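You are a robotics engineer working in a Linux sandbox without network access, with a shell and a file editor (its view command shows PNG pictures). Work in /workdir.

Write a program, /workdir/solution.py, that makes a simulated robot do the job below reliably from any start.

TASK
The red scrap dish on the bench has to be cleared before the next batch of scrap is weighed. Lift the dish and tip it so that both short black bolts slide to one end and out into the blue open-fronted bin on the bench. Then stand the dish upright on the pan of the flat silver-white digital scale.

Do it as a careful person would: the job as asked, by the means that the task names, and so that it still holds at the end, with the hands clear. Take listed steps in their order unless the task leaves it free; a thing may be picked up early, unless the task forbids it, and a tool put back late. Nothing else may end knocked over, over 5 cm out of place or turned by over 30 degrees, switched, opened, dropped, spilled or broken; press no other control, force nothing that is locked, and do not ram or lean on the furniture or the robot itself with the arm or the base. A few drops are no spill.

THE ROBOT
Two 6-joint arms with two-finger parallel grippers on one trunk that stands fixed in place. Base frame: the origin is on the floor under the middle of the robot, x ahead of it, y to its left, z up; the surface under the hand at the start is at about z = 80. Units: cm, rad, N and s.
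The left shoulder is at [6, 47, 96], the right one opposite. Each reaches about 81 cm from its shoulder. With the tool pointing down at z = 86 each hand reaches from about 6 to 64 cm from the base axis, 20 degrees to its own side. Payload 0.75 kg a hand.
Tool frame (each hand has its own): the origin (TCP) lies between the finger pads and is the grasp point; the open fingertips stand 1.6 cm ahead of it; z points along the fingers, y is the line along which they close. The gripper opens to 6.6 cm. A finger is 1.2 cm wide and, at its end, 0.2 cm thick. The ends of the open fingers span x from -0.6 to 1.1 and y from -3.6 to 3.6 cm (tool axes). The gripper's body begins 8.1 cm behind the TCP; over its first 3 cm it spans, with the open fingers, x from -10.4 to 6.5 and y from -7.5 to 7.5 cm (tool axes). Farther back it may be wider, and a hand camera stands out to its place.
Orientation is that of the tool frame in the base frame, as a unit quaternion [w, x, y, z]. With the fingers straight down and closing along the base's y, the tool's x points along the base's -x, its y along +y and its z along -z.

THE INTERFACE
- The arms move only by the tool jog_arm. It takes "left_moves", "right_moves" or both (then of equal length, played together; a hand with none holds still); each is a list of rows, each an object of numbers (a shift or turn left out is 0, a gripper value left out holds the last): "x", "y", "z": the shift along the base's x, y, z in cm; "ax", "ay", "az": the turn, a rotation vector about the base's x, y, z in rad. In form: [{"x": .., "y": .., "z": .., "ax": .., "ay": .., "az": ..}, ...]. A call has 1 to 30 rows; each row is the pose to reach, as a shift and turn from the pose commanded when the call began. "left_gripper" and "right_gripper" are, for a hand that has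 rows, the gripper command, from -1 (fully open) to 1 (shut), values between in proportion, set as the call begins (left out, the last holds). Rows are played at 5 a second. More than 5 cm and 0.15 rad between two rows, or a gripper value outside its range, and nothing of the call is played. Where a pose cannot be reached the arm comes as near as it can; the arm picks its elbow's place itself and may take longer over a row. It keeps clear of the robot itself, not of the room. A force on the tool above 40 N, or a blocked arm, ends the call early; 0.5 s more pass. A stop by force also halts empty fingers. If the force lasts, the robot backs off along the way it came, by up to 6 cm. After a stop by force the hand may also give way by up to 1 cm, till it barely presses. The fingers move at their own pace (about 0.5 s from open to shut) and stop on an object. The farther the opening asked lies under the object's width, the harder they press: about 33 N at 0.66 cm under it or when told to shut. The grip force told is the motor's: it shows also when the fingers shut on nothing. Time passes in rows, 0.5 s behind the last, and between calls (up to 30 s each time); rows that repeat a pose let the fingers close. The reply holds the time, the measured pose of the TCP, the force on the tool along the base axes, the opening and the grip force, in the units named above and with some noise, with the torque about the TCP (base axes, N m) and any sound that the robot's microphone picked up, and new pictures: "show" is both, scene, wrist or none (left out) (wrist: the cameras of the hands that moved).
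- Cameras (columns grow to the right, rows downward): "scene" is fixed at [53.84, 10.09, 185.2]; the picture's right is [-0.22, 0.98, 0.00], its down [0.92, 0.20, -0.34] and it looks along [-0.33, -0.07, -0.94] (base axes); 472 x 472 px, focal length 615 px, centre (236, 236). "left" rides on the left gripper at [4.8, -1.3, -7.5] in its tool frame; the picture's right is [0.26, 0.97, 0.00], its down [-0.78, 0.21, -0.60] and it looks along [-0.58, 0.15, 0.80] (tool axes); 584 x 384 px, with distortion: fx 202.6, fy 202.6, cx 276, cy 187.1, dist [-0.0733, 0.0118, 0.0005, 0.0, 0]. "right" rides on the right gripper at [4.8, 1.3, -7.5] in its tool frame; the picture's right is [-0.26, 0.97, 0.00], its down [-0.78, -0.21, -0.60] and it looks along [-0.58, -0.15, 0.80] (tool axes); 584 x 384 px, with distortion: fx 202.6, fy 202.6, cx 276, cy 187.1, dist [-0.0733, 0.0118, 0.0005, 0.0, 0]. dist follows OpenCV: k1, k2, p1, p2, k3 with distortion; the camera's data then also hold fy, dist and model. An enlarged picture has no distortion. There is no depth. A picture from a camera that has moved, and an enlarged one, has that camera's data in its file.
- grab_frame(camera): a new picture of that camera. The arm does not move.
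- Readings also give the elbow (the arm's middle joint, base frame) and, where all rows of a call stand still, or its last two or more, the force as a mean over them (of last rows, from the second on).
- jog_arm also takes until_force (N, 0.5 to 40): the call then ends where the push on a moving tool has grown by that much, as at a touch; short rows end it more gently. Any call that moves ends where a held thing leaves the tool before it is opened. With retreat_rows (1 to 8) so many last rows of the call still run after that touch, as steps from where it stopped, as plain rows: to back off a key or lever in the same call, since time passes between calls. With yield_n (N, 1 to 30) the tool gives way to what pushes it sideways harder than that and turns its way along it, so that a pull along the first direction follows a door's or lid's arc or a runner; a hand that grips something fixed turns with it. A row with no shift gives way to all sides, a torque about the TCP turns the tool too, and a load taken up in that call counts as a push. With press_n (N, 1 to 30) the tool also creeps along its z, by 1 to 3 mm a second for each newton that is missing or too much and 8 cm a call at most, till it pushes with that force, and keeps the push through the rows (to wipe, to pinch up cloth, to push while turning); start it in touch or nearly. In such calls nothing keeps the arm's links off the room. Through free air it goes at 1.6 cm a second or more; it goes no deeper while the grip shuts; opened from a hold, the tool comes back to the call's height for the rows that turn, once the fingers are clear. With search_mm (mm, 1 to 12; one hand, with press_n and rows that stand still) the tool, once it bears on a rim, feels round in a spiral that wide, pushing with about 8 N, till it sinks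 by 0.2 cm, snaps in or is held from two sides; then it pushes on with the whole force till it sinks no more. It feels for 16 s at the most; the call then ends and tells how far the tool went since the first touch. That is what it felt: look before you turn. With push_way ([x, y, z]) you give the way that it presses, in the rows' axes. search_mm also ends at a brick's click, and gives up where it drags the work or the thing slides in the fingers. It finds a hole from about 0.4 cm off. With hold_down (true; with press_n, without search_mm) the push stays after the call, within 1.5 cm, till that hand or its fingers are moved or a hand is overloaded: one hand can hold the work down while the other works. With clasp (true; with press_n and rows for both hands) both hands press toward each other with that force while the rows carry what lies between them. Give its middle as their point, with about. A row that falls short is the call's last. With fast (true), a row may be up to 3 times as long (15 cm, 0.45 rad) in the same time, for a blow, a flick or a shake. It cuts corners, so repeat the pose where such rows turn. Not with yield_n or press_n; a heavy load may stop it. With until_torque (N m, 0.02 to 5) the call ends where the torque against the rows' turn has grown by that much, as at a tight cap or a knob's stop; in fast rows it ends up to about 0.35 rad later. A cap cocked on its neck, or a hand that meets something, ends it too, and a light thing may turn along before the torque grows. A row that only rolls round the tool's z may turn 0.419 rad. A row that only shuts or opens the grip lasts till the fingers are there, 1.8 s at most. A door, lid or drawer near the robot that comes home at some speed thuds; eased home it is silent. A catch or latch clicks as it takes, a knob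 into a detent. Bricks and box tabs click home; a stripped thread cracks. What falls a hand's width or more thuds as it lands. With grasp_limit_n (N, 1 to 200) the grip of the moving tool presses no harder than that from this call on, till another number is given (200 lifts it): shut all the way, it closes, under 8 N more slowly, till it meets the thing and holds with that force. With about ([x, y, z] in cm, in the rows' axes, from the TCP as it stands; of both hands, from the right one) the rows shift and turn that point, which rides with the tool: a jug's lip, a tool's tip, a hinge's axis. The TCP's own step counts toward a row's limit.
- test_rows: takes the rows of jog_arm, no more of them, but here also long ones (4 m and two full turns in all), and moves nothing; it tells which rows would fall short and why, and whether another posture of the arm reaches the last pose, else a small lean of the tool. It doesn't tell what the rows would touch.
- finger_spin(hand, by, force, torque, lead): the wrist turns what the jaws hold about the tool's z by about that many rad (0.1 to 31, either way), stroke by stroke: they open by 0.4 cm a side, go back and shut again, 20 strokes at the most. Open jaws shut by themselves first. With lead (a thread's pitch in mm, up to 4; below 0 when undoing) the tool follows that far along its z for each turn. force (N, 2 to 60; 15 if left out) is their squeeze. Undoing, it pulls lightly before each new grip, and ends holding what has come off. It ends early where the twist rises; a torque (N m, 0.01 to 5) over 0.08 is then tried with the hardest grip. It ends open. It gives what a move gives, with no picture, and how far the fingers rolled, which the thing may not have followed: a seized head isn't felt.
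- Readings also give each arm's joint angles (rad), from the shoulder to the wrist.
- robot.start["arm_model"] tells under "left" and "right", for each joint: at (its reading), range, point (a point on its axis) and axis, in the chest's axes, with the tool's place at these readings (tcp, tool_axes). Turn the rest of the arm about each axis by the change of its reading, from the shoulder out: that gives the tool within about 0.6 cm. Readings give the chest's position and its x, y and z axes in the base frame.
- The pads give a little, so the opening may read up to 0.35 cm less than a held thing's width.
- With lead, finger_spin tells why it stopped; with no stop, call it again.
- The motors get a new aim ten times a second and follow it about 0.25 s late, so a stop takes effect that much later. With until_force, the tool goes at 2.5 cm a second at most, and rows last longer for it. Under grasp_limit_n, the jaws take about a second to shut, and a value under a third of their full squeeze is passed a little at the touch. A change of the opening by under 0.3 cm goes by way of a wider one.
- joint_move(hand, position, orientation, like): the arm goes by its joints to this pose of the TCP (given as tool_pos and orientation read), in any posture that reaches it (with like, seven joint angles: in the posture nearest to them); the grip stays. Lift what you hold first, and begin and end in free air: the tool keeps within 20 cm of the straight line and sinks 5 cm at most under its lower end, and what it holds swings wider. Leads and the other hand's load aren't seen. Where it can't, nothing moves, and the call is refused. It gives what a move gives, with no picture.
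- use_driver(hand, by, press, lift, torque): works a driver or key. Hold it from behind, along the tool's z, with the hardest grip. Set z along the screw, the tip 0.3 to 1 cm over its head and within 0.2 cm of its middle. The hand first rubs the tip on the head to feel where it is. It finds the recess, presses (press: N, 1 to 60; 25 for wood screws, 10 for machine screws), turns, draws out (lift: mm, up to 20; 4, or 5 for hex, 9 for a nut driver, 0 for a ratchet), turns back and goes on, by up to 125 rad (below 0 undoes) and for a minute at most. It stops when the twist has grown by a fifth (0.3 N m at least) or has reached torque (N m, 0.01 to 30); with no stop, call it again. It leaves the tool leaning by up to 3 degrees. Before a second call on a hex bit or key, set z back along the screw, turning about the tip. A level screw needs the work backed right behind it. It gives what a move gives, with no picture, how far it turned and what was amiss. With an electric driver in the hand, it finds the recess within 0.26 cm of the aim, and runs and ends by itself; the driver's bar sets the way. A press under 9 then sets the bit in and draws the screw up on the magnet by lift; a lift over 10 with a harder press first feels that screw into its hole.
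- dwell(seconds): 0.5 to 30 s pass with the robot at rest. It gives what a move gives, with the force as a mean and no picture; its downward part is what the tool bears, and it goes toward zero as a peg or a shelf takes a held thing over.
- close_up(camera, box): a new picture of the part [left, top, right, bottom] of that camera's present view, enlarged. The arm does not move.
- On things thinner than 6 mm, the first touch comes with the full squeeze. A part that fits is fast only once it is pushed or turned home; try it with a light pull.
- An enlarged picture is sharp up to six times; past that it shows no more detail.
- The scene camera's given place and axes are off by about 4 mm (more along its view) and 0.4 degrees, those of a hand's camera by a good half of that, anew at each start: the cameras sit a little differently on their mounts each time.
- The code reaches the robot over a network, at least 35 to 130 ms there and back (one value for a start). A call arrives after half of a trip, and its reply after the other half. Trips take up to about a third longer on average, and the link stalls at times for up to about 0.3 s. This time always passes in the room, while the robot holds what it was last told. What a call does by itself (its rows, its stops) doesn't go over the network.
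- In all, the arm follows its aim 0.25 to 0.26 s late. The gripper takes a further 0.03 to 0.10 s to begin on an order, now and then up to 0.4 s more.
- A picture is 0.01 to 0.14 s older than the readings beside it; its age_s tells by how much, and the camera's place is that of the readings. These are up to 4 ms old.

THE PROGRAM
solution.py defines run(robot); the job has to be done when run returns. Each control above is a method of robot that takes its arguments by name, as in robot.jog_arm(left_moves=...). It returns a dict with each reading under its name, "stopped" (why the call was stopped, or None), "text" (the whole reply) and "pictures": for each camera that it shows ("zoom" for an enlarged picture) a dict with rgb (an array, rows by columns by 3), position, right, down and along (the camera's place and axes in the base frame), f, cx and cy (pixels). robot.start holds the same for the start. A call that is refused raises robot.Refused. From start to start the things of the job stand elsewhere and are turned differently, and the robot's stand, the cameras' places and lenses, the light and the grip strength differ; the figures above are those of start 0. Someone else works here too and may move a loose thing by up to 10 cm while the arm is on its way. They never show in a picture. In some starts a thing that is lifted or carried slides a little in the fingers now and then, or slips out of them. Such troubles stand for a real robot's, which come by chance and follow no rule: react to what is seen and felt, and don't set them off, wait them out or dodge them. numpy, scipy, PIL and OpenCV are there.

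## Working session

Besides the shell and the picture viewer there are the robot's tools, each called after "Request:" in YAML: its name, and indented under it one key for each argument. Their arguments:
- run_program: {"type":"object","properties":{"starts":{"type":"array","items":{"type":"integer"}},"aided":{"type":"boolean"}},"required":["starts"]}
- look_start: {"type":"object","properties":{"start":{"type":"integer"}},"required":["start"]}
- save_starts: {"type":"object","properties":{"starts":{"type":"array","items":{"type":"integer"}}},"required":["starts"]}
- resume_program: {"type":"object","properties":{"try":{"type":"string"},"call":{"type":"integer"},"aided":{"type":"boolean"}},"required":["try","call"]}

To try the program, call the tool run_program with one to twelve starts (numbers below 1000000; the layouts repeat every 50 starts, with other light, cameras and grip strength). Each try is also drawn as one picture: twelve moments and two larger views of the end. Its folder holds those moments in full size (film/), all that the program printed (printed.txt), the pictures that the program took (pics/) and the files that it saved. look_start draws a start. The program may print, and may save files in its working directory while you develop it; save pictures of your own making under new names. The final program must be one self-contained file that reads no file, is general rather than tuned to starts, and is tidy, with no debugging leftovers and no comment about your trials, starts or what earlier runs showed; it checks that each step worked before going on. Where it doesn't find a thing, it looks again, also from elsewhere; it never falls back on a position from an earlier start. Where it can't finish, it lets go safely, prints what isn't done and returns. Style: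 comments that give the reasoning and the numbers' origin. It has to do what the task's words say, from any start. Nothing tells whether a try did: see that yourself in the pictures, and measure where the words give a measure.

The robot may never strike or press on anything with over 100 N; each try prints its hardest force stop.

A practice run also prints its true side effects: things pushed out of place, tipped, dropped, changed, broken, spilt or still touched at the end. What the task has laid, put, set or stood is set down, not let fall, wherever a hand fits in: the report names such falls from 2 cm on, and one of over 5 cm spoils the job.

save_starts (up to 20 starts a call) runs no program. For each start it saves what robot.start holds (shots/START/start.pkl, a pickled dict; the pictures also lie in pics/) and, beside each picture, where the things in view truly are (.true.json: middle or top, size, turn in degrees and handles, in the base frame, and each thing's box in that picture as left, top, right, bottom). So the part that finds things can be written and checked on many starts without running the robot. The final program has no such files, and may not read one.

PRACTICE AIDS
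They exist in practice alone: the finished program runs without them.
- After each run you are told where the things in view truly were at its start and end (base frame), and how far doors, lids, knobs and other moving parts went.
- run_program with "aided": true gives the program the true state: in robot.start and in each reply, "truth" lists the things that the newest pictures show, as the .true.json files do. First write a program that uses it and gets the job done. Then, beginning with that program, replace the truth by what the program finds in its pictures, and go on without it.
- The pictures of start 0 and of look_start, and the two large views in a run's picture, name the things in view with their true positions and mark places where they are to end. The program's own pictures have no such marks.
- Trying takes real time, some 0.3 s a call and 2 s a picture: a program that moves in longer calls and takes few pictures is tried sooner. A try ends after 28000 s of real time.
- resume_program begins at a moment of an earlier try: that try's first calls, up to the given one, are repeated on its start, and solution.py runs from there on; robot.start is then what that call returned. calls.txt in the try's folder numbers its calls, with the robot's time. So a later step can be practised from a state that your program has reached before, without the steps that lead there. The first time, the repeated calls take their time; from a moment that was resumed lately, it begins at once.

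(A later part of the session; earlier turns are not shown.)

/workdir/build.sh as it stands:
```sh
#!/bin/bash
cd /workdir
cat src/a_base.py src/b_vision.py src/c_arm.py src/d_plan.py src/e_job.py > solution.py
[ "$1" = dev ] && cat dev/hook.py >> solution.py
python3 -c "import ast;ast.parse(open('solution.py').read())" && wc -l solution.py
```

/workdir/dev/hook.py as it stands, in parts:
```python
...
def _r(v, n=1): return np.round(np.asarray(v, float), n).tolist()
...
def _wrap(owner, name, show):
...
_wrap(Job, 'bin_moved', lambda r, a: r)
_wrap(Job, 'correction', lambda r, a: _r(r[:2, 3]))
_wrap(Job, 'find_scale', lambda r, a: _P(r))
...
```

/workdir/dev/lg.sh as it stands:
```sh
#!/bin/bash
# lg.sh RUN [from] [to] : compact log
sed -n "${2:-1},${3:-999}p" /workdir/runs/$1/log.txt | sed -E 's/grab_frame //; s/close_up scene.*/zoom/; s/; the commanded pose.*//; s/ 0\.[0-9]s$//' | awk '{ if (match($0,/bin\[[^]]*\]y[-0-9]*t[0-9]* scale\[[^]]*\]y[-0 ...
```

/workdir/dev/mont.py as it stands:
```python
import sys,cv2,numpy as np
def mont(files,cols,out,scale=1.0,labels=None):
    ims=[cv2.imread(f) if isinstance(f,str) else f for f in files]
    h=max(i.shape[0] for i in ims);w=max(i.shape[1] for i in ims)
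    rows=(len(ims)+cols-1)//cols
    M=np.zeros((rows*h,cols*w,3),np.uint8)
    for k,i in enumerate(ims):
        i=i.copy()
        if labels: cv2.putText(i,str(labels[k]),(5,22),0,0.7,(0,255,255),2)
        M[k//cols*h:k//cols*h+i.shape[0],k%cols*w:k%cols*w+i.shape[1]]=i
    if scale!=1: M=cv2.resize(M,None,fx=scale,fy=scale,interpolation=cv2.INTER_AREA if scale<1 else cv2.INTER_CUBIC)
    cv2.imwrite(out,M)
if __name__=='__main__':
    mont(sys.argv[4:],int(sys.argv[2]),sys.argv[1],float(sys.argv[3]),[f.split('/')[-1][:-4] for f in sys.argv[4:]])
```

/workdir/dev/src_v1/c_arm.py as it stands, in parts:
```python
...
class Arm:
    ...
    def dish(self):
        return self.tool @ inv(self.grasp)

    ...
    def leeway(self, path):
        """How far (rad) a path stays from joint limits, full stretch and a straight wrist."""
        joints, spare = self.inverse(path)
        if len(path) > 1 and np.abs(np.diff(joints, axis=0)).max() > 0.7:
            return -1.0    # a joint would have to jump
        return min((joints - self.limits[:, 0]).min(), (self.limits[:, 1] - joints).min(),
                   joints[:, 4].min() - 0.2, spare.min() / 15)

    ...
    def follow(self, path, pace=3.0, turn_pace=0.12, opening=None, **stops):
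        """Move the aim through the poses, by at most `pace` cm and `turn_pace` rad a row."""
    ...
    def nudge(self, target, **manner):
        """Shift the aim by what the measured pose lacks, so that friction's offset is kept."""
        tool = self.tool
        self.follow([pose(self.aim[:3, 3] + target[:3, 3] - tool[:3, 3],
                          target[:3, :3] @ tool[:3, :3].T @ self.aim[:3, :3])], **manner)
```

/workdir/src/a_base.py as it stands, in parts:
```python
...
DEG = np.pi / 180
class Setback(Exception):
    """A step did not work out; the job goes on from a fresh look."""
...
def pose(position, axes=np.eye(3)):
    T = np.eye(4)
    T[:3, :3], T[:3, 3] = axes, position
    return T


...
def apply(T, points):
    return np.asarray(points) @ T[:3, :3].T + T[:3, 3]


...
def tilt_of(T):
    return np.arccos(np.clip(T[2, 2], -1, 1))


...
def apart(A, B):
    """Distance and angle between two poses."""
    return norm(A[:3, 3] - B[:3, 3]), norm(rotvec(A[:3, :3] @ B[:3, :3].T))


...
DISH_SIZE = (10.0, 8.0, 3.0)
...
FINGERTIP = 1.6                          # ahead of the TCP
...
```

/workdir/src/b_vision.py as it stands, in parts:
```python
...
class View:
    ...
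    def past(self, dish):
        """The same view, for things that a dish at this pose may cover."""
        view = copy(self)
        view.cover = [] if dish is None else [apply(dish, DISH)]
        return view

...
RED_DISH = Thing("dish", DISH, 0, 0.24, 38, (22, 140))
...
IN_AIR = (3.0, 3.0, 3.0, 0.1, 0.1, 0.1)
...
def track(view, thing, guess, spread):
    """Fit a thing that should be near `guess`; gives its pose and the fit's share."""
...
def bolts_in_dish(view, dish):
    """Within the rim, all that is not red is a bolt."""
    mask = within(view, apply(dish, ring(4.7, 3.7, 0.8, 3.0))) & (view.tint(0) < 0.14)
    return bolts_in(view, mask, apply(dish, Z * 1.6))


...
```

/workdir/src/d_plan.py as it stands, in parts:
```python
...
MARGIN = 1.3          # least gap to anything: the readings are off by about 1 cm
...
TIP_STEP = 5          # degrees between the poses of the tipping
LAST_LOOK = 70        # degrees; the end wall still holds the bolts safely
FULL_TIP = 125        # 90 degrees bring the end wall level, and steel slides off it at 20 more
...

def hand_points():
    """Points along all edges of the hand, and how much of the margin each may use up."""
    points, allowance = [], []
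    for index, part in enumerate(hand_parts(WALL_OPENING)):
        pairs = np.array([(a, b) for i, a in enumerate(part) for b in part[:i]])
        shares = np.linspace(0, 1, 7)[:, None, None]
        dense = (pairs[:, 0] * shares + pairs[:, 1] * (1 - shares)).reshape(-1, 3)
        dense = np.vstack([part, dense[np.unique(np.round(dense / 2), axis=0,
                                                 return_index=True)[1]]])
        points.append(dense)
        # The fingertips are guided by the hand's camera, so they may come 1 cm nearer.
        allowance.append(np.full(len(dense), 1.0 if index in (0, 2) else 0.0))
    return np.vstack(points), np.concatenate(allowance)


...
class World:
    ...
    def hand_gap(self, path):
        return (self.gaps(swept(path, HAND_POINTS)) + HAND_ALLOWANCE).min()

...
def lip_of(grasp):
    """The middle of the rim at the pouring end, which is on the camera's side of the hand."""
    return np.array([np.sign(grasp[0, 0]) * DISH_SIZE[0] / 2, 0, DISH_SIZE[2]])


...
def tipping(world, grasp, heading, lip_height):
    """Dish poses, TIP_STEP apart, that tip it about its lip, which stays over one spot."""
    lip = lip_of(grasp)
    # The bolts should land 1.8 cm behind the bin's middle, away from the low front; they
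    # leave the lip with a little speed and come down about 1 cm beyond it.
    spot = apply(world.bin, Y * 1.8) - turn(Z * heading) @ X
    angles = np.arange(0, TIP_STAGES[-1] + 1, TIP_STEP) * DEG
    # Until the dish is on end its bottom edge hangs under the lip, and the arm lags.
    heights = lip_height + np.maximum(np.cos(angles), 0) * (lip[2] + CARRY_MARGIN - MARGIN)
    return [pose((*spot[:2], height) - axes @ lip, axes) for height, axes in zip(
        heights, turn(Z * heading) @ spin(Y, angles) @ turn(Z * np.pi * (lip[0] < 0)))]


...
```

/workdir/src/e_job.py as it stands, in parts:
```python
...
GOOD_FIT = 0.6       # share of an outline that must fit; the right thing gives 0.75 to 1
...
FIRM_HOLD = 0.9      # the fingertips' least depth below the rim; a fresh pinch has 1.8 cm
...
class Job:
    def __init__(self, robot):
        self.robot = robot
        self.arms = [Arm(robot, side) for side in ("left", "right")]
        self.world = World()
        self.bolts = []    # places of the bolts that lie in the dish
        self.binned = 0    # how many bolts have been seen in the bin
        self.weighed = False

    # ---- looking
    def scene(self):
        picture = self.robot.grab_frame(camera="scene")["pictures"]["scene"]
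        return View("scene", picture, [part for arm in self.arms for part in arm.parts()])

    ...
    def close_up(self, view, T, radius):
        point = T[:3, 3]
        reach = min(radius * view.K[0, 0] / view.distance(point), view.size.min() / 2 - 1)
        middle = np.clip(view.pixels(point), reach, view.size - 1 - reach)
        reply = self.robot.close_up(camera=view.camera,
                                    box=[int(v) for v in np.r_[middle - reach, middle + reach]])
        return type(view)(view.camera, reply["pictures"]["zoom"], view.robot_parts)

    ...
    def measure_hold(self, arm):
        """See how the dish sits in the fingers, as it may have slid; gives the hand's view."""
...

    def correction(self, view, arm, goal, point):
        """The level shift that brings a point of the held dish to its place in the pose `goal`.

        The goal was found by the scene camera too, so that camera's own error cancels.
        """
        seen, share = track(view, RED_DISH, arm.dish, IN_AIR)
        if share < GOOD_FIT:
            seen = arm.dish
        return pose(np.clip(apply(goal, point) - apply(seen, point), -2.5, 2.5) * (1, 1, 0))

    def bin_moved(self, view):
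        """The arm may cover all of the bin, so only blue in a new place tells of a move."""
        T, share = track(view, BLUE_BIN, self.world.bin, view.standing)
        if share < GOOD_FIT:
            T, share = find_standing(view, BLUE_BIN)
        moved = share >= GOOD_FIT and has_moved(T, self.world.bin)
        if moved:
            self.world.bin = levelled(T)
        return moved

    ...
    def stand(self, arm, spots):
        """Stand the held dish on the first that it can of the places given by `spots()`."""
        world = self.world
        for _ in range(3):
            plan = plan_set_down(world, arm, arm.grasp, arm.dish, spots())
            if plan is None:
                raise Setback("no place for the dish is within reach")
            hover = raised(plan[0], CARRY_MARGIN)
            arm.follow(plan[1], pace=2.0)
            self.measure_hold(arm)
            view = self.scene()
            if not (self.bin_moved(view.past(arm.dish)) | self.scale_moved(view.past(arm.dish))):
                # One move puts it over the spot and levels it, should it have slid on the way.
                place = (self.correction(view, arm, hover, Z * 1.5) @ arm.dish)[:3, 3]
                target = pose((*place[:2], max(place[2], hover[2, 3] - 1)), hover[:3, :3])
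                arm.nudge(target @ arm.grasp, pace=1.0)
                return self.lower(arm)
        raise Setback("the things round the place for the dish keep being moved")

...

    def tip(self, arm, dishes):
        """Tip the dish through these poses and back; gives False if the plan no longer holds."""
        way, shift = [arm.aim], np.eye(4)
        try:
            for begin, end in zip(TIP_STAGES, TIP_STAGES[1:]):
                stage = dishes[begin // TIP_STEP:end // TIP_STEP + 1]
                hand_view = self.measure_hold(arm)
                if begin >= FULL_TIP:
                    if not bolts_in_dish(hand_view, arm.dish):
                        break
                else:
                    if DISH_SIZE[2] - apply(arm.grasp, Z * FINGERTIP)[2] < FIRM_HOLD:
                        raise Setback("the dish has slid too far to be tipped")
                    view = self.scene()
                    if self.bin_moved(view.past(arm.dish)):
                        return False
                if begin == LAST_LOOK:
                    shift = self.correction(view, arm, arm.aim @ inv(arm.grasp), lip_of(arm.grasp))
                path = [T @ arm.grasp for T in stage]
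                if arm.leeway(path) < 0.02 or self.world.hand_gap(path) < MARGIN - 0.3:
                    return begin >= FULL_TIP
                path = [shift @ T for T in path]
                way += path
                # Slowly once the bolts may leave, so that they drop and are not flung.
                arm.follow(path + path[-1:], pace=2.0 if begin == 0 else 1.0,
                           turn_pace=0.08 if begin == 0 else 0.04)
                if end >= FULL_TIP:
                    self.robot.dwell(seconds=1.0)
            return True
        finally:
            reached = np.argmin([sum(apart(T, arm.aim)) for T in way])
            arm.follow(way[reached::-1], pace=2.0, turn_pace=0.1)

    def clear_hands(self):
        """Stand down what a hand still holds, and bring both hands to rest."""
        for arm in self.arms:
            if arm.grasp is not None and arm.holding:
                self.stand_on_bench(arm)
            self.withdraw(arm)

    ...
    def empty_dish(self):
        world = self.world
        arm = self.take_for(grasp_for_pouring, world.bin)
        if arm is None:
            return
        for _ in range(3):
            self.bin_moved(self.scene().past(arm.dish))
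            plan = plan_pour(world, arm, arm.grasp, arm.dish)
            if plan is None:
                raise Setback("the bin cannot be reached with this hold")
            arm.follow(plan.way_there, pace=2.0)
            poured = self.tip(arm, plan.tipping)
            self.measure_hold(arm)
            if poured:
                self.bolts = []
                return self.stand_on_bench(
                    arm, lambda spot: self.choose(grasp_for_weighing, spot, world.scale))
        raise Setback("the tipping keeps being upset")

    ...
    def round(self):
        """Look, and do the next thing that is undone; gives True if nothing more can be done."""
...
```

```bash
cd /workdir && for r in 14 19 12; do echo == $r; W=210 dev/lg.sh 012_start$r | awk '/> tip/{f=1} f{print} /> stand/{if(f) exit}'; done
```

```text
== 14
> tip left
 18 left dish[41.6,34.3,92.9]y-131t3  b[[42.6,35.5,93.0],[40.6,33.3,93.1]]
 = track dish [41.6,33.9,91.6]y50t1 1.00
 = measure_hold [1.6,-3.6,2.7] lean -31 roll -4 twist -0
 19 scene dish[41.7,34.4,93.0]y-131t3  b[[42.6,35.5,93.1],[40.6,33.3,93.2]]
 = track bin [39.1,31.1,80.0]y146t0 0.98
 = bin_moved False
 20 l 16 t 29.6 [42.85,29.72,97.11] F [3.0,-1.0,1.9] q [-0.74,1.22,1.89] w 0.2 33.0  
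LIP tilt 70 73 true [-0.5,-0.9,10.8] read [-0.6,0.6,11.0] aim [-0.7,0.7,10.9] axis [1.0,-0.09,-0.0] bolts [[-1.7,-2.9,11.3],[0.8,-3.4,11.6]]
 21 left dish[41.3,33.8,95.0]y-132t73  b[[41.4,32.4,91.3],[39.7,34.3,91.6]]
 = track dish [41.8,34.0,94.3]y53t74 1.00
 = measure_hold [1.9,-3.6,3.2] lean -35 roll -3 twist 0
 22 scene dish[41.3,33.8,95.0]y-132t73  b[[41.4,32.5,91.3],[39.7,34.4,91.6]]
 = track bin [38.8,30.6,80.0]y145t0 1.00
 = bin_moved False
 = track dish [41.8,34.0,94.3]y53t74 0.00
 = correction [0.1,-0.1]
 23 l 26 t 35.7 [38.61,24.95,94.84] F [-5.0,10.8,4.1] q [-1.31,1.79,2.44] w 0.2 33.0  ['heard: thud,thud']
LIP tilt 125 123 true [-0.4,-0.7,10.2] read [-0.4,0.0,9.4] aim [-0.9,0.4,9.1] axis [1.0,-0.1,0.02] bolts [[2.0,-1.9,1.7],[0.8,5.5,1.2]]
 25 left dish[38.0,29.7,95.1]y53t123 bin[38.2,30.8,83.7]y145t0 scale[41.0,-17.0,80.9]y-90t0 b[[37.6,33.5,81.7],[34.4,26.8,81.2]]
 = track dish [38.4,30.3,95.1]y-130t125 0.45
 = track dish [38.0,29.9,94.6]y-19t90 0.40
 = track dish [38.2,30.0,95.8]y-131t124 0.50
 = track dish [37.1,29.0,93.1]y46t47 0.43
 = track dish [38.1,29.8,95.9]y-133t123 0.50
!!! the dish is not in the fingers
 26 l 23 t 43.2 [45.3,32.89,94.36] F [-15.9,1.5,-1.6] q [0.46,1.51,0.93] w 0.2 32.9  
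> round
> stand left
== 19
> tip left
 20 left dish[46.3,23.5,97.3]y-116t4  b[[47.0,24.9,97.4],[45.7,22.2,97.6]]
 = track dish [45.8,23.7,95.0]y61t1 1.00
 = measure_hold [-0.1,3.6,2.5] lean -30 roll 0 twist -0
 21 scene dish[46.3,23.5,97.3]y-116t4 
 = track bin [43.1,16.4,80.0]y3t0 1.00
 = bin_moved False
 22 l 16 t 32.7 [41.11,23.24,98.86] F [-10.6,14.4,-5.0] q [-0.65,1.59,2.0] w 0.19 33.3  
LIP tilt 70 66 true [0.1,4.3,13.4] read [0.4,3.8,14.4] aim [0.7,3.4,14.1] axis [-0.83,0.56,0.01] bolts [[1.9,6.6,16.6],[1.9,5.7,14.2]]
 23 left dish[44.4,22.7,97.6]y-121t67  b[[44.5,22.4,96.6],[44.5,21.4,94.2]]
 = track dish [45.5,23.5,98.1]y58t71 1.00
 = measure_hold [-0.1,3.6,2.6] lean -31 roll 1 twist -0
 24 scene dish[44.4,22.7,97.6]y-121t67  b[[44.6,22.4,96.6],[44.5,21.4,94.2]]
 = track bin [43.1,16.4,80.0]y3t0 1.00
 = bin_moved False
 = track dish [45.2,23.6,99.4]y59t64 0.99
 = correction [0.7,-0.1]
 25 l 25 t 39.0 [39.61,19.31,96.87] F [-7.4,17.5,3.5] q [-1.3,2.07,2.2] w 0.19 32.8  ['heard: thud,thud']
LIP tilt 125 117 true [1.7,5.8,10.8] read [1.2,3.9,12.6] aim [1.4,3.3,12.3] axis [-0.83,0.56,0.02] bolts [[-1.8,3.9,1.2],[2.3,6.8,1.6]]
 27 left dish[43.5,20.0,95.8]y67t117  b[[40.8,19.5,81.2],[43.2,21.5,81.4]]
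 = track dish [43.8,19.2,98.4]y-119t125 0.00
 = track dish [44.0,19.6,97.2]y-113t97 0.00
 = track dish [43.3,18.3,99.1]y-120t154 0.00
 = track dish [44.0,19.5,96.0]y58t68 0.00
 = track dish [42.7,17.3,99.4]y-120t177 0.00
!!! the dish is not in the fingers
 28 l 23 t 46.2 [42.75,25.54,97.78] F [-4.1,0.7,1.7] q [0.51,1.45,1.25] w 0.19 32.8  
> round
> stand left
== 12
> tip left
 18 left dish[43.7,37.9,92.9]y-117t1  b[[44.3,39.3,93.1],[42.9,36.6,93.0]]
 = track dish [43.5,38.0,91.5]y61t1 1.00
 = measure_hold [1.6,3.8,2.3] lean -30 roll -1 twist 1
 19 scene dish[43.7,37.9,92.9]y-118t1  b[[44.4,39.3,93.1],[43.0,36.6,93.0]]
 = track bin [41.5,34.3,80.0]y163t0 1.00
 = bin_moved False
 20 l 16 t 31.7 [39.6,37.86,97.25] F [2.8,-0.2,4.8] q [-0.74,1.26,1.96] w 0.2 27.9  
LIP tilt 70 72 true [0.3,0.8,10.9] read [0.3,0.5,11.4] aim [0.3,0.5,10.9] axis [0.97,-0.23,-0.01] bolts [[2.1,-2.3,11.7],[-0.0,-1.6,11.7]]
 21 left dish[42.9,36.0,95.1]y-114t72  b[[40.6,36.7,91.7],[42.4,35.4,91.7]]
 = track dish [43.9,37.7,94.9]y60t74 0.99
 = measure_hold [1.7,3.8,2.6] lean -34 roll -2 twist 1
 22 scene dish[42.9,36.0,95.1]y-114t72  b[[40.6,36.7,91.6],[42.4,35.4,91.7]]
 = track bin [41.6,34.3,80.0]y163t0 1.00
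 = bin_moved False
 = track dish [43.1,37.7,95.2]y62t70 1.00
 = correction [1.0,0.2]
 23 l 26 t 38.2 [37.16,33.01,95.1] F [-5.4,11.9,4.9] q [-1.24,1.82,2.54] w 0.2 28.1  
LIP tilt 125 123 true [0.1,-0.3,8.6] read [-0.2,-0.4,9.3] aim [-0.6,-0.1,9.1] axis [0.97,-0.24,0.02] bolts [[2.6,0.6,1.2],[2.6,2.4,1.2]]
 25 left dish[41.1,32.5,93.5]y58t123  b[[39.2,34.0,81.2],[38.8,32.3,81.2]]
 = track dish [42.1,33.7,95.1]y-116t125 0.25
 = track dish [41.8,33.4,94.6]y-37t90 0.26
 = track dish [41.8,33.3,96.7]y-121t154 0.00
 = track dish [41.5,32.9,93.6]y53t59 0.26
 = track dish [41.3,32.3,97.8]y-122t177 0.00
!!! the dish is not in the fingers
 26 l 23 t 45.9 [41.04,41.21,93.96] F [-16.2,-2.2,-3.3] q [0.42,1.45,0.87] w 0.2 28.1  
> round
> stand left
```

```bash
cd /workdir && ls runs/012_start14/pics runs/012_start19/pics | grep left.png | tr '\n' ' '; grep -n "grab_frame" runs/012_start14/calls.txt | head -14; cat runs/012_start14/calls.txt | sed -n 20,27p | cut -c1-150
```

```text
000_left.png 007_left.png 009_left.png 011_left.png 013_left.png 017_left.png 020_left.png 024_left.png 030_left.png 034_left.png 000_left.png 007_left.png 009_left.png 011_left.png 013_left.png 016_left.png 019_left.png 022_left.png 026_left.png 032_left.png 036_left.png 3:3 3.8 s grab_frame
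6:6 13.8 s grab_frame
8:8 15.0 s grab_frame
10:10 16.1 s grab_frame
12:12 17.8 s grab_frame
15:15 21.4 s grab_frame
16:16 21.5 s grab_frame
18:18 25.5 s grab_frame
19:19 25.7 s grab_frame
21:21 29.6 s grab_frame
22:22 29.6 s grab_frame
23:23 29.8 s grab_frame
25:25 35.8 s grab_frame
27:27 37.4 s grab_frame
20 29.6 s jog_arm
21 29.6 s grab_frame
22 29.6 s grab_frame
23 29.8 s grab_frame
24 35.7 s jog_arm
25 35.8 s grab_frame
26 37.3 s dwell
27 37.4 s grab_frame
```

```bash
cd /workdir && python3 dev/mont.py dev/m.png 2 1 runs/012_start14/pics/0{24,30}_left.png runs/012_start19/pics/0{26,32}_left.png
```

```text
(no output)
```

View /workdir/dev/m.png

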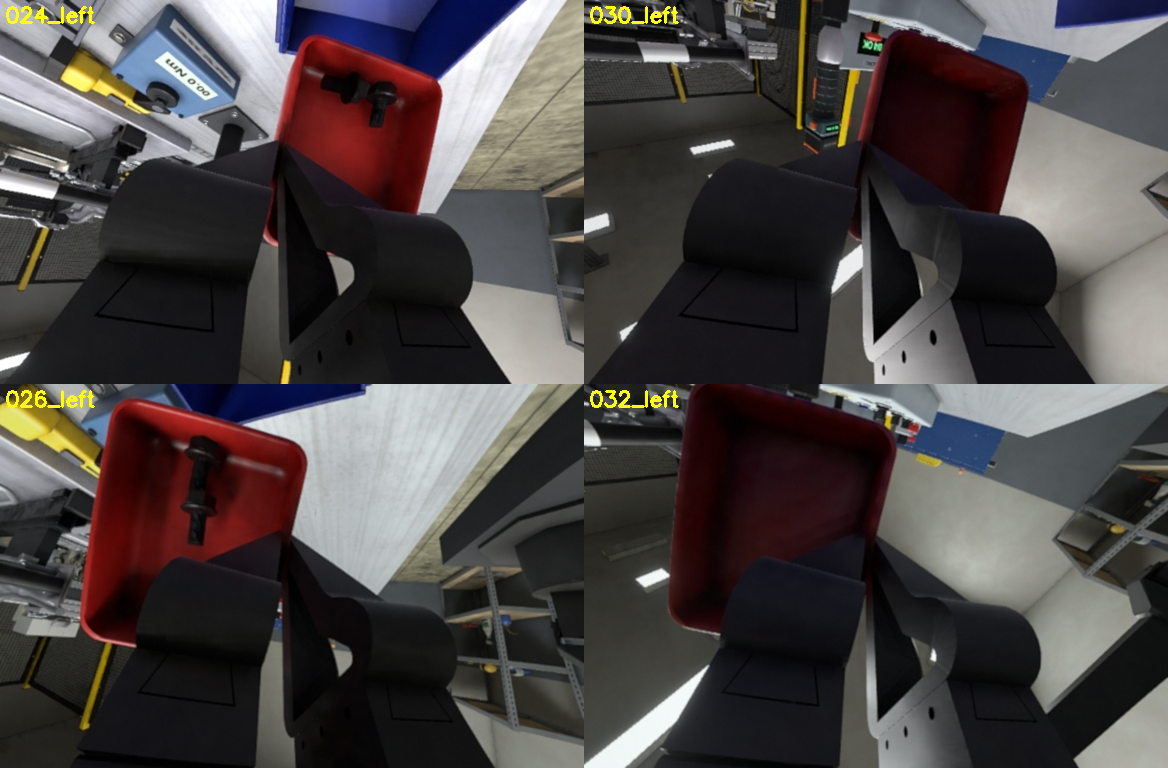

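```bash
cd /workdir && cat > dev/lip.py <<'E'
import sys,re,glob,numpy as np
for r in sorted(sum((glob.glob(f'runs/{a}_*') for a in sys.argv[1:]),[])):
    o=[];seen=set()
    for l in open(r+'/log.txt'):
        m=re.match(r'LIP tilt (\d+) ([\d.]+) true (\[.*?\]) read (\[.*?\]) aim (\[.*?\]) axis (\[.*?\])',l)
        if m:
            a=int(m[1]);k=a>100
            if k in seen: continue
            seen.add(k);t,rd,am,ax=(np.array(eval(m[i])) for i in (3,4,5,6))
            o.append(f"{a}/{float(m[2]):.0f} true {t} t-aim {np.round(t-am,1)}"+(f" ax {ax[:2]}" if k else ''))
    print(r[5:],' | '.join(o))
E
python3 dev/lip.py 010 011 012
```

```text
010_start2 
010_start3 
010_start4 
010_start5 
010_start6 
010_start7 
010_start8 
010_start9 
011_start10 72/69 true [ 0.1 -0.1  9. ] t-aim [-0.7 -0.4 -1.6] | 127/125 true [ 0.6  0.1 10.4] t-aim [-0.3 -0.6  1. ] ax [0.97 0.25]
011_start11 70/68 true [-1.3  2.5 10.1] t-aim [ 0.   0.8 -0.8] | 125/124 true [-1.3  2.4  9.5] t-aim [-0.2  1.5  0.4] ax [ 0.12 -0.99]
011_start12 76/74 true [ 0.1 -0.  10.1] t-aim [ 0.   0.4 -0.4] | 131/126 true [-0.2 -1.5  8.8] t-aim [ 0.5 -0.8 -0.8] ax [ 0.97 -0.23]
011_start13 70/70 true [ 0.1  1.7 11.2] t-aim [-0.2  0.3  0.2] | 125/125 true [-0.2  1.1  9.4] t-aim [-0.5 -0.4  0.2] ax [1.   0.05]
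011_start14 70/68 true [-0.4 -0.3 10.8] t-aim [ 0.3 -1.  -0.2]
011_start15 70/68 true [ 1.2 -0.3 10.8] t-aim [ 1.3 -0.9 -0.2] | 126/124 true [-1.2 -0.3  9.1] t-aim [ 1.  -1.8  0. ] ax [ 0.99 -0.13]
011_start16 76/74 true [ 0.9 -0.2 10.8] t-aim [0.2 0.5 0.3] | 131/130 true [ 0.8 -1.1  9.3] t-aim [ 1.3 -0.3 -0.4] ax [0.98 0.22]
011_start17 70/73 true [-2.   1.1 16.1] t-aim [-0.5  0.8  2. ] | 126/127 true [ 0.2  2.1 13.9] t-aim [0.2 2.1 1.6] ax [ 0.73 -0.68]
011_start18 70/73 true [-0.6  2.2 16.2] t-aim [-0.2  0.8  0.6] | 125/127 true [-0.   1.6  9.7] t-aim [0.1 1.  0.6] ax [ 0.96 -0.28]
011_start19 62/57 true [ 0.1  4.1 13.9] t-aim [-0.6  0.9 -0.6] | 117/110 true [ 1.2  5.1 11.4] t-aim [ 0.3  2.4 -1. ] ax [-0.83  0.56]
012_start12 70/72 true [ 0.3  0.8 10.9] t-aim [0.  0.3 0. ] | 125/123 true [ 0.1 -0.3  8.6] t-aim [ 0.7 -0.2 -0.5] ax [ 0.97 -0.24]
012_start14 70/73 true [-0.5 -0.9 10.8] t-aim [ 0.2 -1.6 -0.1] | 125/123 true [-0.4 -0.7 10.2] t-aim [ 0.5 -1.1  1.1] ax [ 1.  -0.1]
012_start17 70/73 true [-2.   1.2 16.2] t-aim [-0.5  0.9  2.1] | 125/127 true [ 0.2  2.1 13.8] t-aim [0.3 2.1 1.5] ax [ 0.72 -0.69]
012_start19 70/66 true [ 0.1  4.3 13.4] t-aim [-0.6  0.9 -0.7] | 125/117 true [ 1.7  5.8 10.8] t-aim [ 0.3  2.5 -1.5] ax [-0.83  0.56]
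```

```bash
cd /workdir && python3 - <<'E'
p='/workdir/src/e_job.py'; s=open(p).read()
old=s[s.index("    def correction(self"):s.index("    def bin_moved(self")]
new='''    def true_offset(self, view, arm, point, otherwise=np.zeros(3)):
        """How far a point of the held dish truly lies from its reading, unless the arm hides it.

        The bin and the scale were found by the scene camera too, so its own error cancels.
        """
        seen, share = track(self.close_up(view, arm.dish, 11), RED_DISH, arm.dish, IN_AIR)
        offset = apply(seen, point) - apply(arm.dish, point)
        return offset if share >= GOOD_FIT and norm(offset) < 4 else otherwise

'''
s=s.replace(old,new)
s=s.replace('''                place = (self.correction(view, arm, hover, Z * 1.5) @ arm.dish)[:3, 3]
                target = pose((*place[:2], max(place[2], hover[2, 3] - 1)), hover[:3, :3])
                arm.nudge(target @ arm.grasp, pace=1.0)
''','''                hover[:2, 3] -= self.true_offset(view, arm, Z * 1.5)[:2]
                hover[2, 3] = max(arm.dish[2, 3], hover[2, 3] - 1)
                arm.nudge(hover @ arm.grasp, pace=1.0)
''')
old=s[s.index("    def tip(self"):s.index("    def clear_hands(self")]
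new='''    def tip(self, arm, dishes):
        """Tip the dish through these poses and back. Before each stage the aim is set right;
        a moved bin or a slide that spoils the plan ends the tipping early."""
        way, offset, lip = [arm.aim], np.zeros(3), lip_of(arm.grasp)
        # Each tipping that has left a bolt behind adds 10 degrees to the next.
        stages = sorted({0, SAFE_TIP, ON_END, FULL_TIP, FULL_TIP + min(10 * self.tips, EXTRA_TIP)})
        try:
            for begin, end in zip(stages, stages[1:]):
                if begin <= SAFE_TIP:    # beyond it the dish is too dark for the hand's camera
                    self.measure_hold(arm)
                    if DISH_SIZE[2] - apply(arm.grasp, Z * FINGERTIP)[2] < FIRM_HOLD:
                        raise Setback("the dish has slid too far to be tipped")
                view = self.scene()
                path = [T @ arm.grasp for T in dishes[begin // TIP_STEP:end // TIP_STEP + 1]]
                if (self.bin_moved(view.past(arm.dish)) or arm.leeway(path) < 0.02
                        or self.world.hand_gap(path) < MARGIN - 0.3):
                    return
                offset = self.true_offset(view, arm, lip, offset)
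                if begin == 0:
                    way += path
                    arm.follow(path, pace=2.0, turn_pace=0.08)
                else:
                    miss = apply(arm.dish, lip) + offset - apply(arm.aim @ inv(arm.grasp), lip)
                    way += [pose(-miss * (1, 1, 0)) @ T for T in path]
                    # Slowly, so that the bolts drop from the lip and are not flung.
                    arm.follow(way[-len(path):], pace=1.0, turn_pace=0.04)
            self.robot.dwell(seconds=1.0)
        finally:
            self.tips += tilt_of(arm.dish) > (ON_END + FULL_TIP) / 2 * DEG
            reached = np.argmin([sum(apart(T, arm.aim)) for T in way])
            arm.follow(way[reached::-1], pace=2.0, turn_pace=0.1)

'''
s=s.replace(old,new)
s=s.replace('''            poured = self.tip(arm, plan.tipping)
            self.measure_hold(arm)
            if poured:
                self.bolts = []
''','''            self.tip(arm, plan.tipping)
            if not bolts_in_dish(self.measure_hold(arm), arm.dish) and self.tips:
                self.bolts = []
''')
s=s.replace('raise Setback("the tipping keeps being upset")','raise Setback("the bolts have not come out")')
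s=s.replace('''        self.weighed = False
''','''        self.tips = 0      # how often the dish has been tipped all the way
        self.weighed = False
''')
open(p,'w').write(s)
p='/workdir/src/d_plan.py'; s=open(p).read()
old=s[s.index("LAST_LOOK ="):s.index("\n\ndef hand_points")]
new='''SAFE_TIP = 70         # degrees; the end wall still holds the bolts safely
ON_END = 90           # the end wall is level
FULL_TIP = 125        # steel slides off it at 110 to 114, and the reading may be 8 too high
EXTRA_TIP = 20        # at most so much more for a bolt that lingers
'''
s=s.replace(old,new).replace("TIP_STAGES[-1] + 1","FULL_TIP + EXTRA_TIP + 1")
s=s.replace("land 1.8 cm behind","land 1.5 cm behind").replace("apply(world.bin, Y * 1.8)","apply(world.bin, Y * 1.5)")
open(p,'w').write(s)
p='/workdir/dev/hook.py'; s=open(p).read()
s=s.replace("_wrap(Job, 'correction', lambda r, a: _r(r[:2, 3]))","_wrap(Job, 'true_offset', lambda r, a: f\"{_r(r)} seen in bin {_r(apply(inv(a[0].world.bin), apply(a[2].dish, a[3]) + r))}\")")
open(p,'w').write(s)
E
./build.sh dev
```

```text
1336 solution.py
```

Request:
run_program:
  starts: [69,67,64,65,53,56]
  aided: true

```text
start 69: the program ran to its end; ended at 152 s after 126 calls; force stops 0; side effects: none; picture: runs/013_start69/film.png
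truly, at the start (base frame, cm): scrap dish middle [35.0, 0.0, 81.5], turned -90.0 degrees; reject bin middle [42.9, 15.7, 83.7], turned 3.0 degrees; short reject bolt middle [35.0, 1.5, 81.6], turned -90.0 degrees; short reject bolt middle [35.0, -1.5, 81.6], turned -90.0 degrees; digital scale pan top [37.8, -22.0, 81.8], turned -90.0 degrees; digital scale middle [36.0, -22.0, 80.9], turned -90.0 degrees; digital scale tare button middle [27.4, -27.5, 81.9], slid to -0.0 (shut 0.0, open 0.2); flange bolt middle [54.5, 6.5, 82.6], turned -44.0 degrees; flange bolt middle [54.5, 11.0, 82.6], turned -67.0 degrees; flange bolt middle [54.5, 15.5, 82.6], turned -90.0 degrees; alignment pin middle [54.5, -5.0, 82.7], turned -70.0 degrees; left nest clamp middle [60.5, -11.9, 88.2], turned to 0.0 degrees (shut 0.0, open 100.0); alignment pin middle [54.5, -1.5, 82.7], turned -90.0 degrees; flange bolt middle [58.0, 6.5, 82.6], turned 25.0 degrees; flange bolt middle [58.0, 11.0, 82.6], turned 2.0 degrees; flange bolt middle [58.0, 15.5, 82.6], turned -21.0 degrees
truly, at the end (base frame, cm): scrap dish middle [38.1, -21.8, 83.3], turned -89.0 degrees; reject bin middle [42.9, 15.7, 83.7], turned 3.0 degrees; short reject bolt middle [47.5, 10.7, 81.7], turned 175.0 degrees; short reject bolt middle [38.8, 14.8, 81.2], turned 130.0 degrees; digital scale pan top [37.8, -22.0, 81.8], turned -90.0 degrees; digital scale tare button middle [27.4, -27.5, 81.9], slid to -0.0 (shut 0.0, open 0.2); digital scale middle [36.0, -22.0, 80.9], turned -90.0 degrees
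truly, parts that move: digital scale tare button slides from 0 (shut) to 2 (open) mm: -0 at the start, -0 to -0 on the way, -0 at the end; left nest clamp turns from 0 (shut) to 100 (open) degrees: 0 at the start, 0 to 0 on the way, 0 at the end; right bench drawer slides from 0 (shut) to 330 (open) mm: 0 at the start, 0 to 0 on the way, 0 at the end
Setback: the bin cannot be reached with this hold.
Done: both bolts are in the bin and the dish stands on the scale.

start 67: the program ran to its end; ended at 121 s after 99 calls; force stops 0; side effects: none; picture: runs/013_start67/film.png
truly, at the start (base frame, cm): scrap dish middle [35.0, 0.0, 81.5], turned -90.0 degrees; reject bin middle [38.8, 23.1, 83.7], turned 173.0 degrees; short reject bolt middle [35.0, 1.5, 81.6], turned -90.0 degrees; short reject bolt middle [35.0, -1.5, 81.6], turned -90.0 degrees; digital scale pan top [37.8, -22.0, 81.8], turned -90.0 degrees; digital scale middle [36.0, -22.0, 80.9], turned -90.0 degrees; digital scale tare button middle [27.4, -27.5, 81.9], slid to -0.0 (shut 0.0, open 0.2); flange bolt middle [54.5, 11.0, 82.6], turned -67.0 degrees; flange bolt middle [54.5, 6.5, 82.6], turned -44.0 degrees; flange bolt middle [54.5, 15.5, 82.6], turned -90.0 degrees; left nest clamp middle [60.5, -11.9, 88.2], turned to 0.0 degrees (shut 0.0, open 100.0); alignment pin middle [54.5, -5.0, 82.7], turned -70.0 degrees; alignment pin middle [54.5, -1.5, 82.7], turned -90.0 degrees; flange bolt middle [58.0, 11.0, 82.6], turned 2.0 degrees; flange bolt middle [58.0, 6.5, 82.6], turned 25.0 degrees; flange bolt middle [58.0, 15.5, 82.6], turned -21.0 degrees
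truly, at the end (base frame, cm): scrap dish middle [38.0, -21.7, 83.3], turned -92.0 degrees; reject bin middle [38.8, 23.1, 83.7], turned 173.0 degrees; short reject bolt middle [40.8, 24.6, 81.3], turned -12.0 degrees; short reject bolt middle [42.3, 22.7, 81.2], turned 150.0 degrees; digital scale pan top [37.8, -22.0, 81.8], turned -90.0 degrees; digital scale tare button middle [27.4, -27.5, 81.9], slid to -0.0 (shut 0.0, open 0.2); digital scale middle [36.0, -22.0, 80.9], turned -90.0 degrees
truly, parts that move: digital scale tare button slides from 0 (shut) to 2 (open) mm: -0 at the start, -0 to -0 on the way, -0 at the end; left nest clamp turns from 0 (shut) to 100 (open) degrees: 0 at the start, 0 to 0 on the way, 0 at the end; test bolt turns from 0 (shut) to 790 (open) degrees: 0 at the start, 0 to 0 on the way, 0 at the end
Setback: the dish has been moved.
Done: both bolts are in the bin and the dish stands on the scale.

start 64: the program ran to its end; ended at 122 s after 103 calls; force stops 0; side effects: none; picture: runs/013_start64/film.png
truly, at the start (base frame, cm): scrap dish middle [40.0, 5.0, 81.5], turned -90.0 degrees; reject bin middle [38.4, 31.0, 83.7], turned 145.0 degrees; short reject bolt middle [40.0, 6.5, 81.6], turned -90.0 degrees; short reject bolt middle [40.0, 3.5, 81.6], turned -90.0 degrees; digital scale pan top [42.8, -17.0, 81.8], turned -90.0 degrees; digital scale tare button middle [32.4, -22.5, 81.9], slid to -0.0 (shut 0.0, open 0.2); flange bolt middle [59.5, 20.5, 82.6], turned -90.0 degrees; flange bolt middle [59.5, 16.0, 82.6], turned -67.0 degrees; direction switch middle [66.4, 44.0, 107.5], slid to 0.0 (shut 0.0, open 1.2); flange bolt middle [59.5, 11.5, 82.6], turned -44.0 degrees
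truly, at the end (base frame, cm): scrap dish middle [42.9, -16.7, 83.3], turned -90.0 degrees; reject bin middle [38.4, 30.9, 83.7], turned 145.0 degrees; short reject bolt middle [37.8, 25.3, 81.2], turned -80.0 degrees; short reject bolt middle [33.6, 25.7, 81.7], turned 54.0 degrees; digital scale pan top [42.8, -17.0, 81.8], turned -90.0 degrees; digital scale tare button middle [32.4, -22.5, 81.9], slid to -0.0 (shut 0.0, open 0.2); digital scale middle [41.0, -17.0, 80.9], turned -90.0 degrees
truly, parts that move: digital scale tare button slides from 0 (shut) to 2 (open) mm: -0 at the start, -0 to -0 on the way, -0 at the end; direction switch slides from 0 (shut) to 12 (open) mm: 0 at the start, 0 to 0 on the way, 0 at the end; left nest clamp turns from 0 (shut) to 100 (open) degrees: 0 at the start, 0 to 0 on the way, 0 at the end; test bolt turns from 0 (shut) to 790 (open) degrees: 0 at the start, 0 to 0 on the way, 0 at the end; right bench drawer slides from 0 (shut) to 330 (open) mm: 0 at the start, 0 to 0 on the way, 0 at the end
Not done: only 1 of the 2 bolts were seen in the bin.

start 65: the program ran to its end; ended at 115 s after 103 calls; force stops 0; side effects: none; picture: runs/013_start65/film.png
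truly, at the start (base frame, cm): scrap dish middle [35.0, -5.0, 81.5], turned -90.0 degrees; reject bin middle [38.4, 21.5, 83.7], turned 156.0 degrees; short reject bolt middle [35.0, -3.5, 81.6], turned -90.0 degrees; short reject bolt middle [35.0, -6.5, 81.6], turned -90.0 degrees; digital scale pan top [37.8, -27.0, 81.8], turned -90.0 degrees; digital scale middle [36.0, -27.0, 80.9], turned -90.0 degrees; digital scale tare button middle [27.4, -32.5, 81.9], slid to -0.0 (shut 0.0, open 0.2); flange bolt middle [54.5, 10.5, 82.6], turned -90.0 degrees; flange bolt middle [54.5, 6.0, 82.6], turned -67.0 degrees; flange bolt middle [54.5, 1.5, 82.6], turned -44.0 degrees; alignment pin middle [54.5, -10.0, 82.7], turned -70.0 degrees; alignment pin middle [54.5, -6.5, 82.7], turned -90.0 degrees; left nest clamp middle [60.5, -16.9, 88.2], turned to 0.0 degrees (shut 0.0, open 100.0); direction switch middle [61.4, 34.0, 107.5], slid to 0.0 (shut 0.0, open 1.2); flange bolt middle [58.0, 10.5, 82.6], turned -21.0 degrees; flange bolt middle [58.0, 6.0, 82.6], turned 2.0 degrees
truly, at the end (base frame, cm): scrap dish middle [37.5, -26.9, 83.3], turned -89.0 degrees; reject bin middle [38.4, 21.5, 83.7], turned 156.0 degrees; short reject bolt middle [43.8, 25.2, 81.4], turned -138.0 degrees; short reject bolt middle [39.4, 16.5, 81.2], turned 99.0 degrees; digital scale pan top [37.8, -27.0, 81.8], turned -90.0 degrees; digital scale tare button middle [27.4, -32.5, 81.9], slid to -0.0 (shut 0.0, open 0.2); digital scale middle [36.0, -27.0, 80.9], turned -90.0 degrees
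truly, parts that move: digital scale tare button slides from 0 (shut) to 2 (open) mm: -0 at the start, -0 to -0 on the way, -0 at the end; left nest clamp turns from 0 (shut) to 100 (open) degrees: 0 at the start, 0 to 0 on the way, 0 at the end; direction switch slides from 0 (shut) to 12 (open) mm: 0 at the start, 0 to 0 on the way, 0 at the end; test bolt turns from 0 (shut) to 790 (open) degrees: 0 at the start, 0 to 0 on the way, 0 at the end; right bench drawer slides from 0 (shut) to 330 (open) mm: 0 at the start, 0 to 0 on the way, 0 at the end
Setback: the dish has been moved.
Done: both bolts are in the bin and the dish stands on the scale.

start 53: the program ran to its end; ended at 155 s after 132 calls; force stops 0; side effects: none; picture: runs/013_start53/film.png
truly, at the start (base frame, cm): scrap dish middle [35.0, 0.0, 81.5], turned -90.0 degrees; reject bin middle [38.8, 20.0, 83.7], turned 61.0 degrees; short reject bolt middle [35.0, 1.5, 81.6], turned -90.0 degrees; short reject bolt middle [35.0, -1.5, 81.6], turned -90.0 degrees; digital scale pan top [37.8, -22.0, 81.8], turned -90.0 degrees; digital scale middle [36.0, -22.0, 80.9], turned -90.0 degrees; digital scale tare button middle [27.4, -27.5, 81.9], slid to -0.0 (shut 0.0, open 0.2); left nest clamp middle [60.5, -11.9, 88.2], turned to 0.0 degrees (shut 0.0, open 100.0); flange bolt middle [54.5, 11.0, 82.6], turned -67.0 degrees; flange bolt middle [54.5, 6.5, 82.6], turned -44.0 degrees; flange bolt middle [54.5, 15.5, 82.6], turned -90.0 degrees; alignment pin middle [54.5, -5.0, 82.7], turned -70.0 degrees; alignment pin middle [54.5, -1.5, 82.7], turned -90.0 degrees; flange bolt middle [58.0, 11.0, 82.6], turned 2.0 degrees; flange bolt middle [58.0, 6.5, 82.6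], turned 25.0 degrees; flange bolt middle [58.0, 15.5, 82.6], turned -21.0 degrees
truly, at the end (base frame, cm): scrap dish middle [37.8, -21.9, 83.3], turned -88.0 degrees; reject bin middle [38.8, 20.1, 83.7], turned 61.0 degrees; short reject bolt middle [35.2, 23.5, 81.2], turned -8.0 degrees; short reject bolt middle [35.0, 21.1, 81.4], turned -62.0 degrees; digital scale pan top [37.8, -22.0, 81.8], turned -90.0 degrees; digital scale tare button middle [27.4, -27.5, 81.9], slid to -0.0 (shut 0.0, open 0.2); digital scale middle [36.0, -22.0, 80.9], turned -90.0 degrees
truly, parts that move: digital scale tare button slides from 0 (shut) to 2 (open) mm: -0 at the start, -0 to -0 on the way, -0 at the end; left nest clamp turns from 0 (shut) to 100 (open) degrees: 0 at the start, 0 to 0 on the way, 0 at the end; test bolt turns from 0 (shut) to 790 (open) degrees: 0 at the start, 0 to 0 on the way, 0 at the end; right bench drawer slides from 0 (shut) to 330 (open) mm: 0 at the start, 0 to 0 on the way, 0 at the end
Setback: the dish is not in the fingers.
Setback: the dish has been moved.
Done: both bolts are in the bin and the dish stands on the scale.

start 56: the program ran to its end; ended at 118 s after 97 calls; force stops 0; side effects: none; picture: runs/013_start56/film.png
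truly, at the start (base frame, cm): scrap dish middle [35.0, 0.0, 81.5], turned -90.0 degrees; reject bin middle [34.7, 22.4, 83.7], turned -100.0 degrees; short reject bolt middle [35.0, 1.5, 81.6], turned -90.0 degrees; short reject bolt middle [35.0, -1.5, 81.6], turned -90.0 degrees; digital scale pan top [37.8, -22.0, 81.8], turned -90.0 degrees; digital scale tare button middle [27.4, -27.5, 81.9], slid to -0.0 (shut 0.0, open 0.2); digital scale middle [36.0, -22.0, 80.9], turned -90.0 degrees; flange bolt middle [54.5, 11.0, 82.6], turned -67.0 degrees; flange bolt middle [54.5, 15.5, 82.6], turned -90.0 degrees; flange bolt middle [54.5, 6.5, 82.6], turned -44.0 degrees; direction switch middle [61.4, 39.0, 107.5], slid to 0.0 (shut 0.0, open 1.2)
truly, at the end (base frame, cm): scrap dish middle [37.8, -22.2, 83.3], turned -97.0 degrees; reject bin middle [34.6, 22.4, 83.7], turned -100.0 degrees; short reject bolt middle [37.4, 24.4, 81.2], turned 26.0 degrees; short reject bolt middle [36.1, 26.9, 81.2], turned -107.0 degrees; digital scale pan top [37.8, -22.0, 81.8], turned -90.0 degrees; digital scale tare button middle [27.4, -27.5, 81.9], slid to -0.0 (shut 0.0, open 0.2); digital scale middle [36.0, -22.0, 80.9], turned -90.0 degrees
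truly, parts that move: digital scale tare button slides from 0 (shut) to 2 (open) mm: -0 at the start, -0 to -0 on the way, -0 at the end; direction switch slides from 0 (shut) to 12 (open) mm: 0 at the start, 0 to 0 on the way, 0 at the end; test bolt turns from 0 (shut) to 790 (open) degrees: 0 at the start, 0 to 0 on the way, 0 at the end; left nest clamp turns from 0 (shut) to 100 (open) degrees: 0 at the start, 0 to 0 on the way, 0 at the end; right bench drawer slides from 0 (shut) to 330 (open) mm: 0 at the start, 0 to 0 on the way, 0 at the end
Done: both bolts are in the bin and the dish stands on the scale.
```

```bash
cd /workdir && for r in 69 67 64 65 53 56; do echo == $r; W=150 dev/lg.sh 013_start$r | awk '/> tip/{f=1} f&&/LIP|true_offset|measure_hold|!!!/{print} /> stand/{f=0}' | sed -E 's/ axis.*//; s/ roll.*//'; done
```

```text
== 69
 = measure_hold [1.6,-3.7,2.8] lean -10
 = true_offset [-0.3,-0.1,0.1] seen in bin [-1.0,0.8,19.3]
LIP tilt 69 72 true [0.7,0.7,16.2] read [-0.3,0.8,15.0] aim [-0.1,0.5,15.6]
 = measure_hold [1.4,-3.7,2.7] lean -9
 = true_offset [0.8,-0.4,1.2] seen in bin [0.3,0.4,16.4]
LIP tilt 90 92 true [0.7,1.2,15.4] read [-0.9,0.8,14.3] aim [-0.7,0.7,13.8]
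 = true_offset [0.8,-0.4,1.2] seen in bin [-0.3,0.4,15.5]
LIP tilt 125 126 true [0.8,2.0,15.1] read [-1.1,1.1,14.1] aim [-0.6,0.8,13.8]
 = measure_hold [1.6,-3.7,2.7] lean -9
== 67
 = measure_hold [-0.0,3.6,2.7] lean -27
 = true_offset [-0.2,0.8,-0.7] seen in bin [-0.1,-0.1,18.8]
LIP tilt 70 73 true [-1.7,0.5,17.2] read [-0.7,-0.1,16.0] aim [-0.8,0.0,15.6]
 = measure_hold [-0.0,3.7,2.8] lean -27
 = true_offset [1.2,-0.4,2.0] seen in bin [-1.8,0.8,18.0]
LIP tilt 90 92 true [-0.4,1.2,16.0] read [0.4,-0.2,14.5] aim [0.2,-0.1,13.8]
 = true_offset [1.2,-0.4,2.0] seen in bin [-0.7,0.8,16.4]
LIP tilt 125 126 true [0.1,2.1,15.6] read [0.3,-0.4,14.3] aim [0.2,-0.1,13.8]
 = measure_hold [0.1,3.7,2.8] lean -26
== 64
 = measure_hold [1.5,-4.0,2.8] lean -32
 = true_offset [0.5,1.0,1.1] seen in bin [0.3,-0.3,15.7]
LIP tilt 70 69 true [-0.0,-1.1,11.2] read [0.1,-0.6,10.7] aim [-0.0,-0.6,10.9]
 = measure_hold [1.4,-4.0,2.9] lean -32
 = true_offset [0.4,1.2,0.9] seen in bin [0.3,-0.9,11.6]
LIP tilt 90 89 true [-0.5,0.3,10.0] read [-0.3,0.7,9.4] aim [-0.5,0.7,9.1]
 = true_offset [0.5,1.3,0.6] seen in bin [-0.0,0.5,9.9]
LIP tilt 125 125 true [-0.4,0.3,10.0] read [-0.0,0.3,9.3] aim [-0.5,0.6,9.1]
 = measure_hold [1.6,-4.0,2.8] lean -31
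== 65
 = measure_hold [1.2,3.8,2.4] lean -32
 = true_offset [0.1,-0.4,1.9] seen in bin [0.1,0.8,16.3]
LIP tilt 70 67 true [1.0,-0.9,10.5] read [0.6,0.2,11.1] aim [-0.0,0.5,10.9]
 = measure_hold [1.0,3.9,2.5] lean -31
 = true_offset [-0.9,-0.1,2.6] seen in bin [1.2,0.6,13.9]
LIP tilt 90 88 true [-0.3,-1.5,8.8] read [-0.8,-0.2,9.3] aim [-1.4,0.3,9.1]
 = true_offset [-0.4,1.1,0.8] seen in bin [-0.1,-0.9,10.1]
LIP tilt 126 124 true [-0.6,-0.3,9.5] read [-1.0,1.4,9.5] aim [-1.4,1.7,9.1]
 = measure_hold [1.1,3.8,2.5] lean -31
== 53
 = measure_hold [-1.3,3.9,3.0] lean -24
 = true_offset [0.0,0.0,0.0] seen in bin [-0.9,1.2,14.1]
LIP tilt 69 66 true [-1.1,1.6,9.9] read [-0.4,1.1,11.0] aim [-0.5,0.7,11.6]
 = measure_hold [-1.5,4.0,3.0] lean -24
 = true_offset [0.4,-0.0,-0.4] seen in bin [-0.8,1.1,10.8]
LIP tilt 90 87 true [-1.7,1.5,9.1] read [-0.6,0.8,10.4] aim [-0.7,0.6,9.8]
 = measure_hold [-1.3,4.0,3.0] lean -20
 = measure_hold [-1.4,4.0,2.9] lean -21
 = true_offset [0.0,0.0,0.0] seen in bin [-0.9,1.4,19.8]
LIP tilt 70 66 true [-0.9,1.3,15.5] read [-0.4,1.0,16.9] aim [-0.6,0.8,17.6]
 = measure_hold [-1.5,4.1,3.0] lean -20
 = true_offset [0.5,-0.1,-0.6] seen in bin [-0.7,0.9,16.4]
LIP tilt 90 87 true [-1.7,1.7,14.8] read [-0.8,1.3,16.3] aim [-0.9,1.1,15.8]
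 = true_offset [-0.4,-0.7,-0.3] seen in bin [-2.0,1.6,16.0]
LIP tilt 125 123 true [-1.6,1.6,15.2] read [0.1,1.0,16.3] aim [0.0,0.6,15.8]
 = measure_hold [-1.4,4.0,2.9] lean -21
== 56
 = measure_hold [1.5,3.8,2.7] lean -26
 = true_offset [0.0,0.0,0.0] seen in bin [0.8,1.3,12.6]
LIP tilt 69 66 true [1.1,0.4,9.3] read [0.7,1.1,10.3] aim [1.1,1.6,10.9]
 = measure_hold [1.4,3.9,2.8] lean -26
 = true_offset [0.0,0.0,0.0] seen in bin [0.9,1.2,10.4]
LIP tilt 90 87 true [1.9,0.7,8.3] read [1.3,1.8,9.6] aim [1.5,2.0,9.1]
 = true_offset [-0.6,-0.6,-1.2] seen in bin [1.8,1.5,8.3]
LIP tilt 125 123 true [1.6,0.3,8.5] read [0.4,1.9,9.4] aim [0.6,2.4,9.1]
 = measure_hold [1.4,3.9,2.7] lean -26
```

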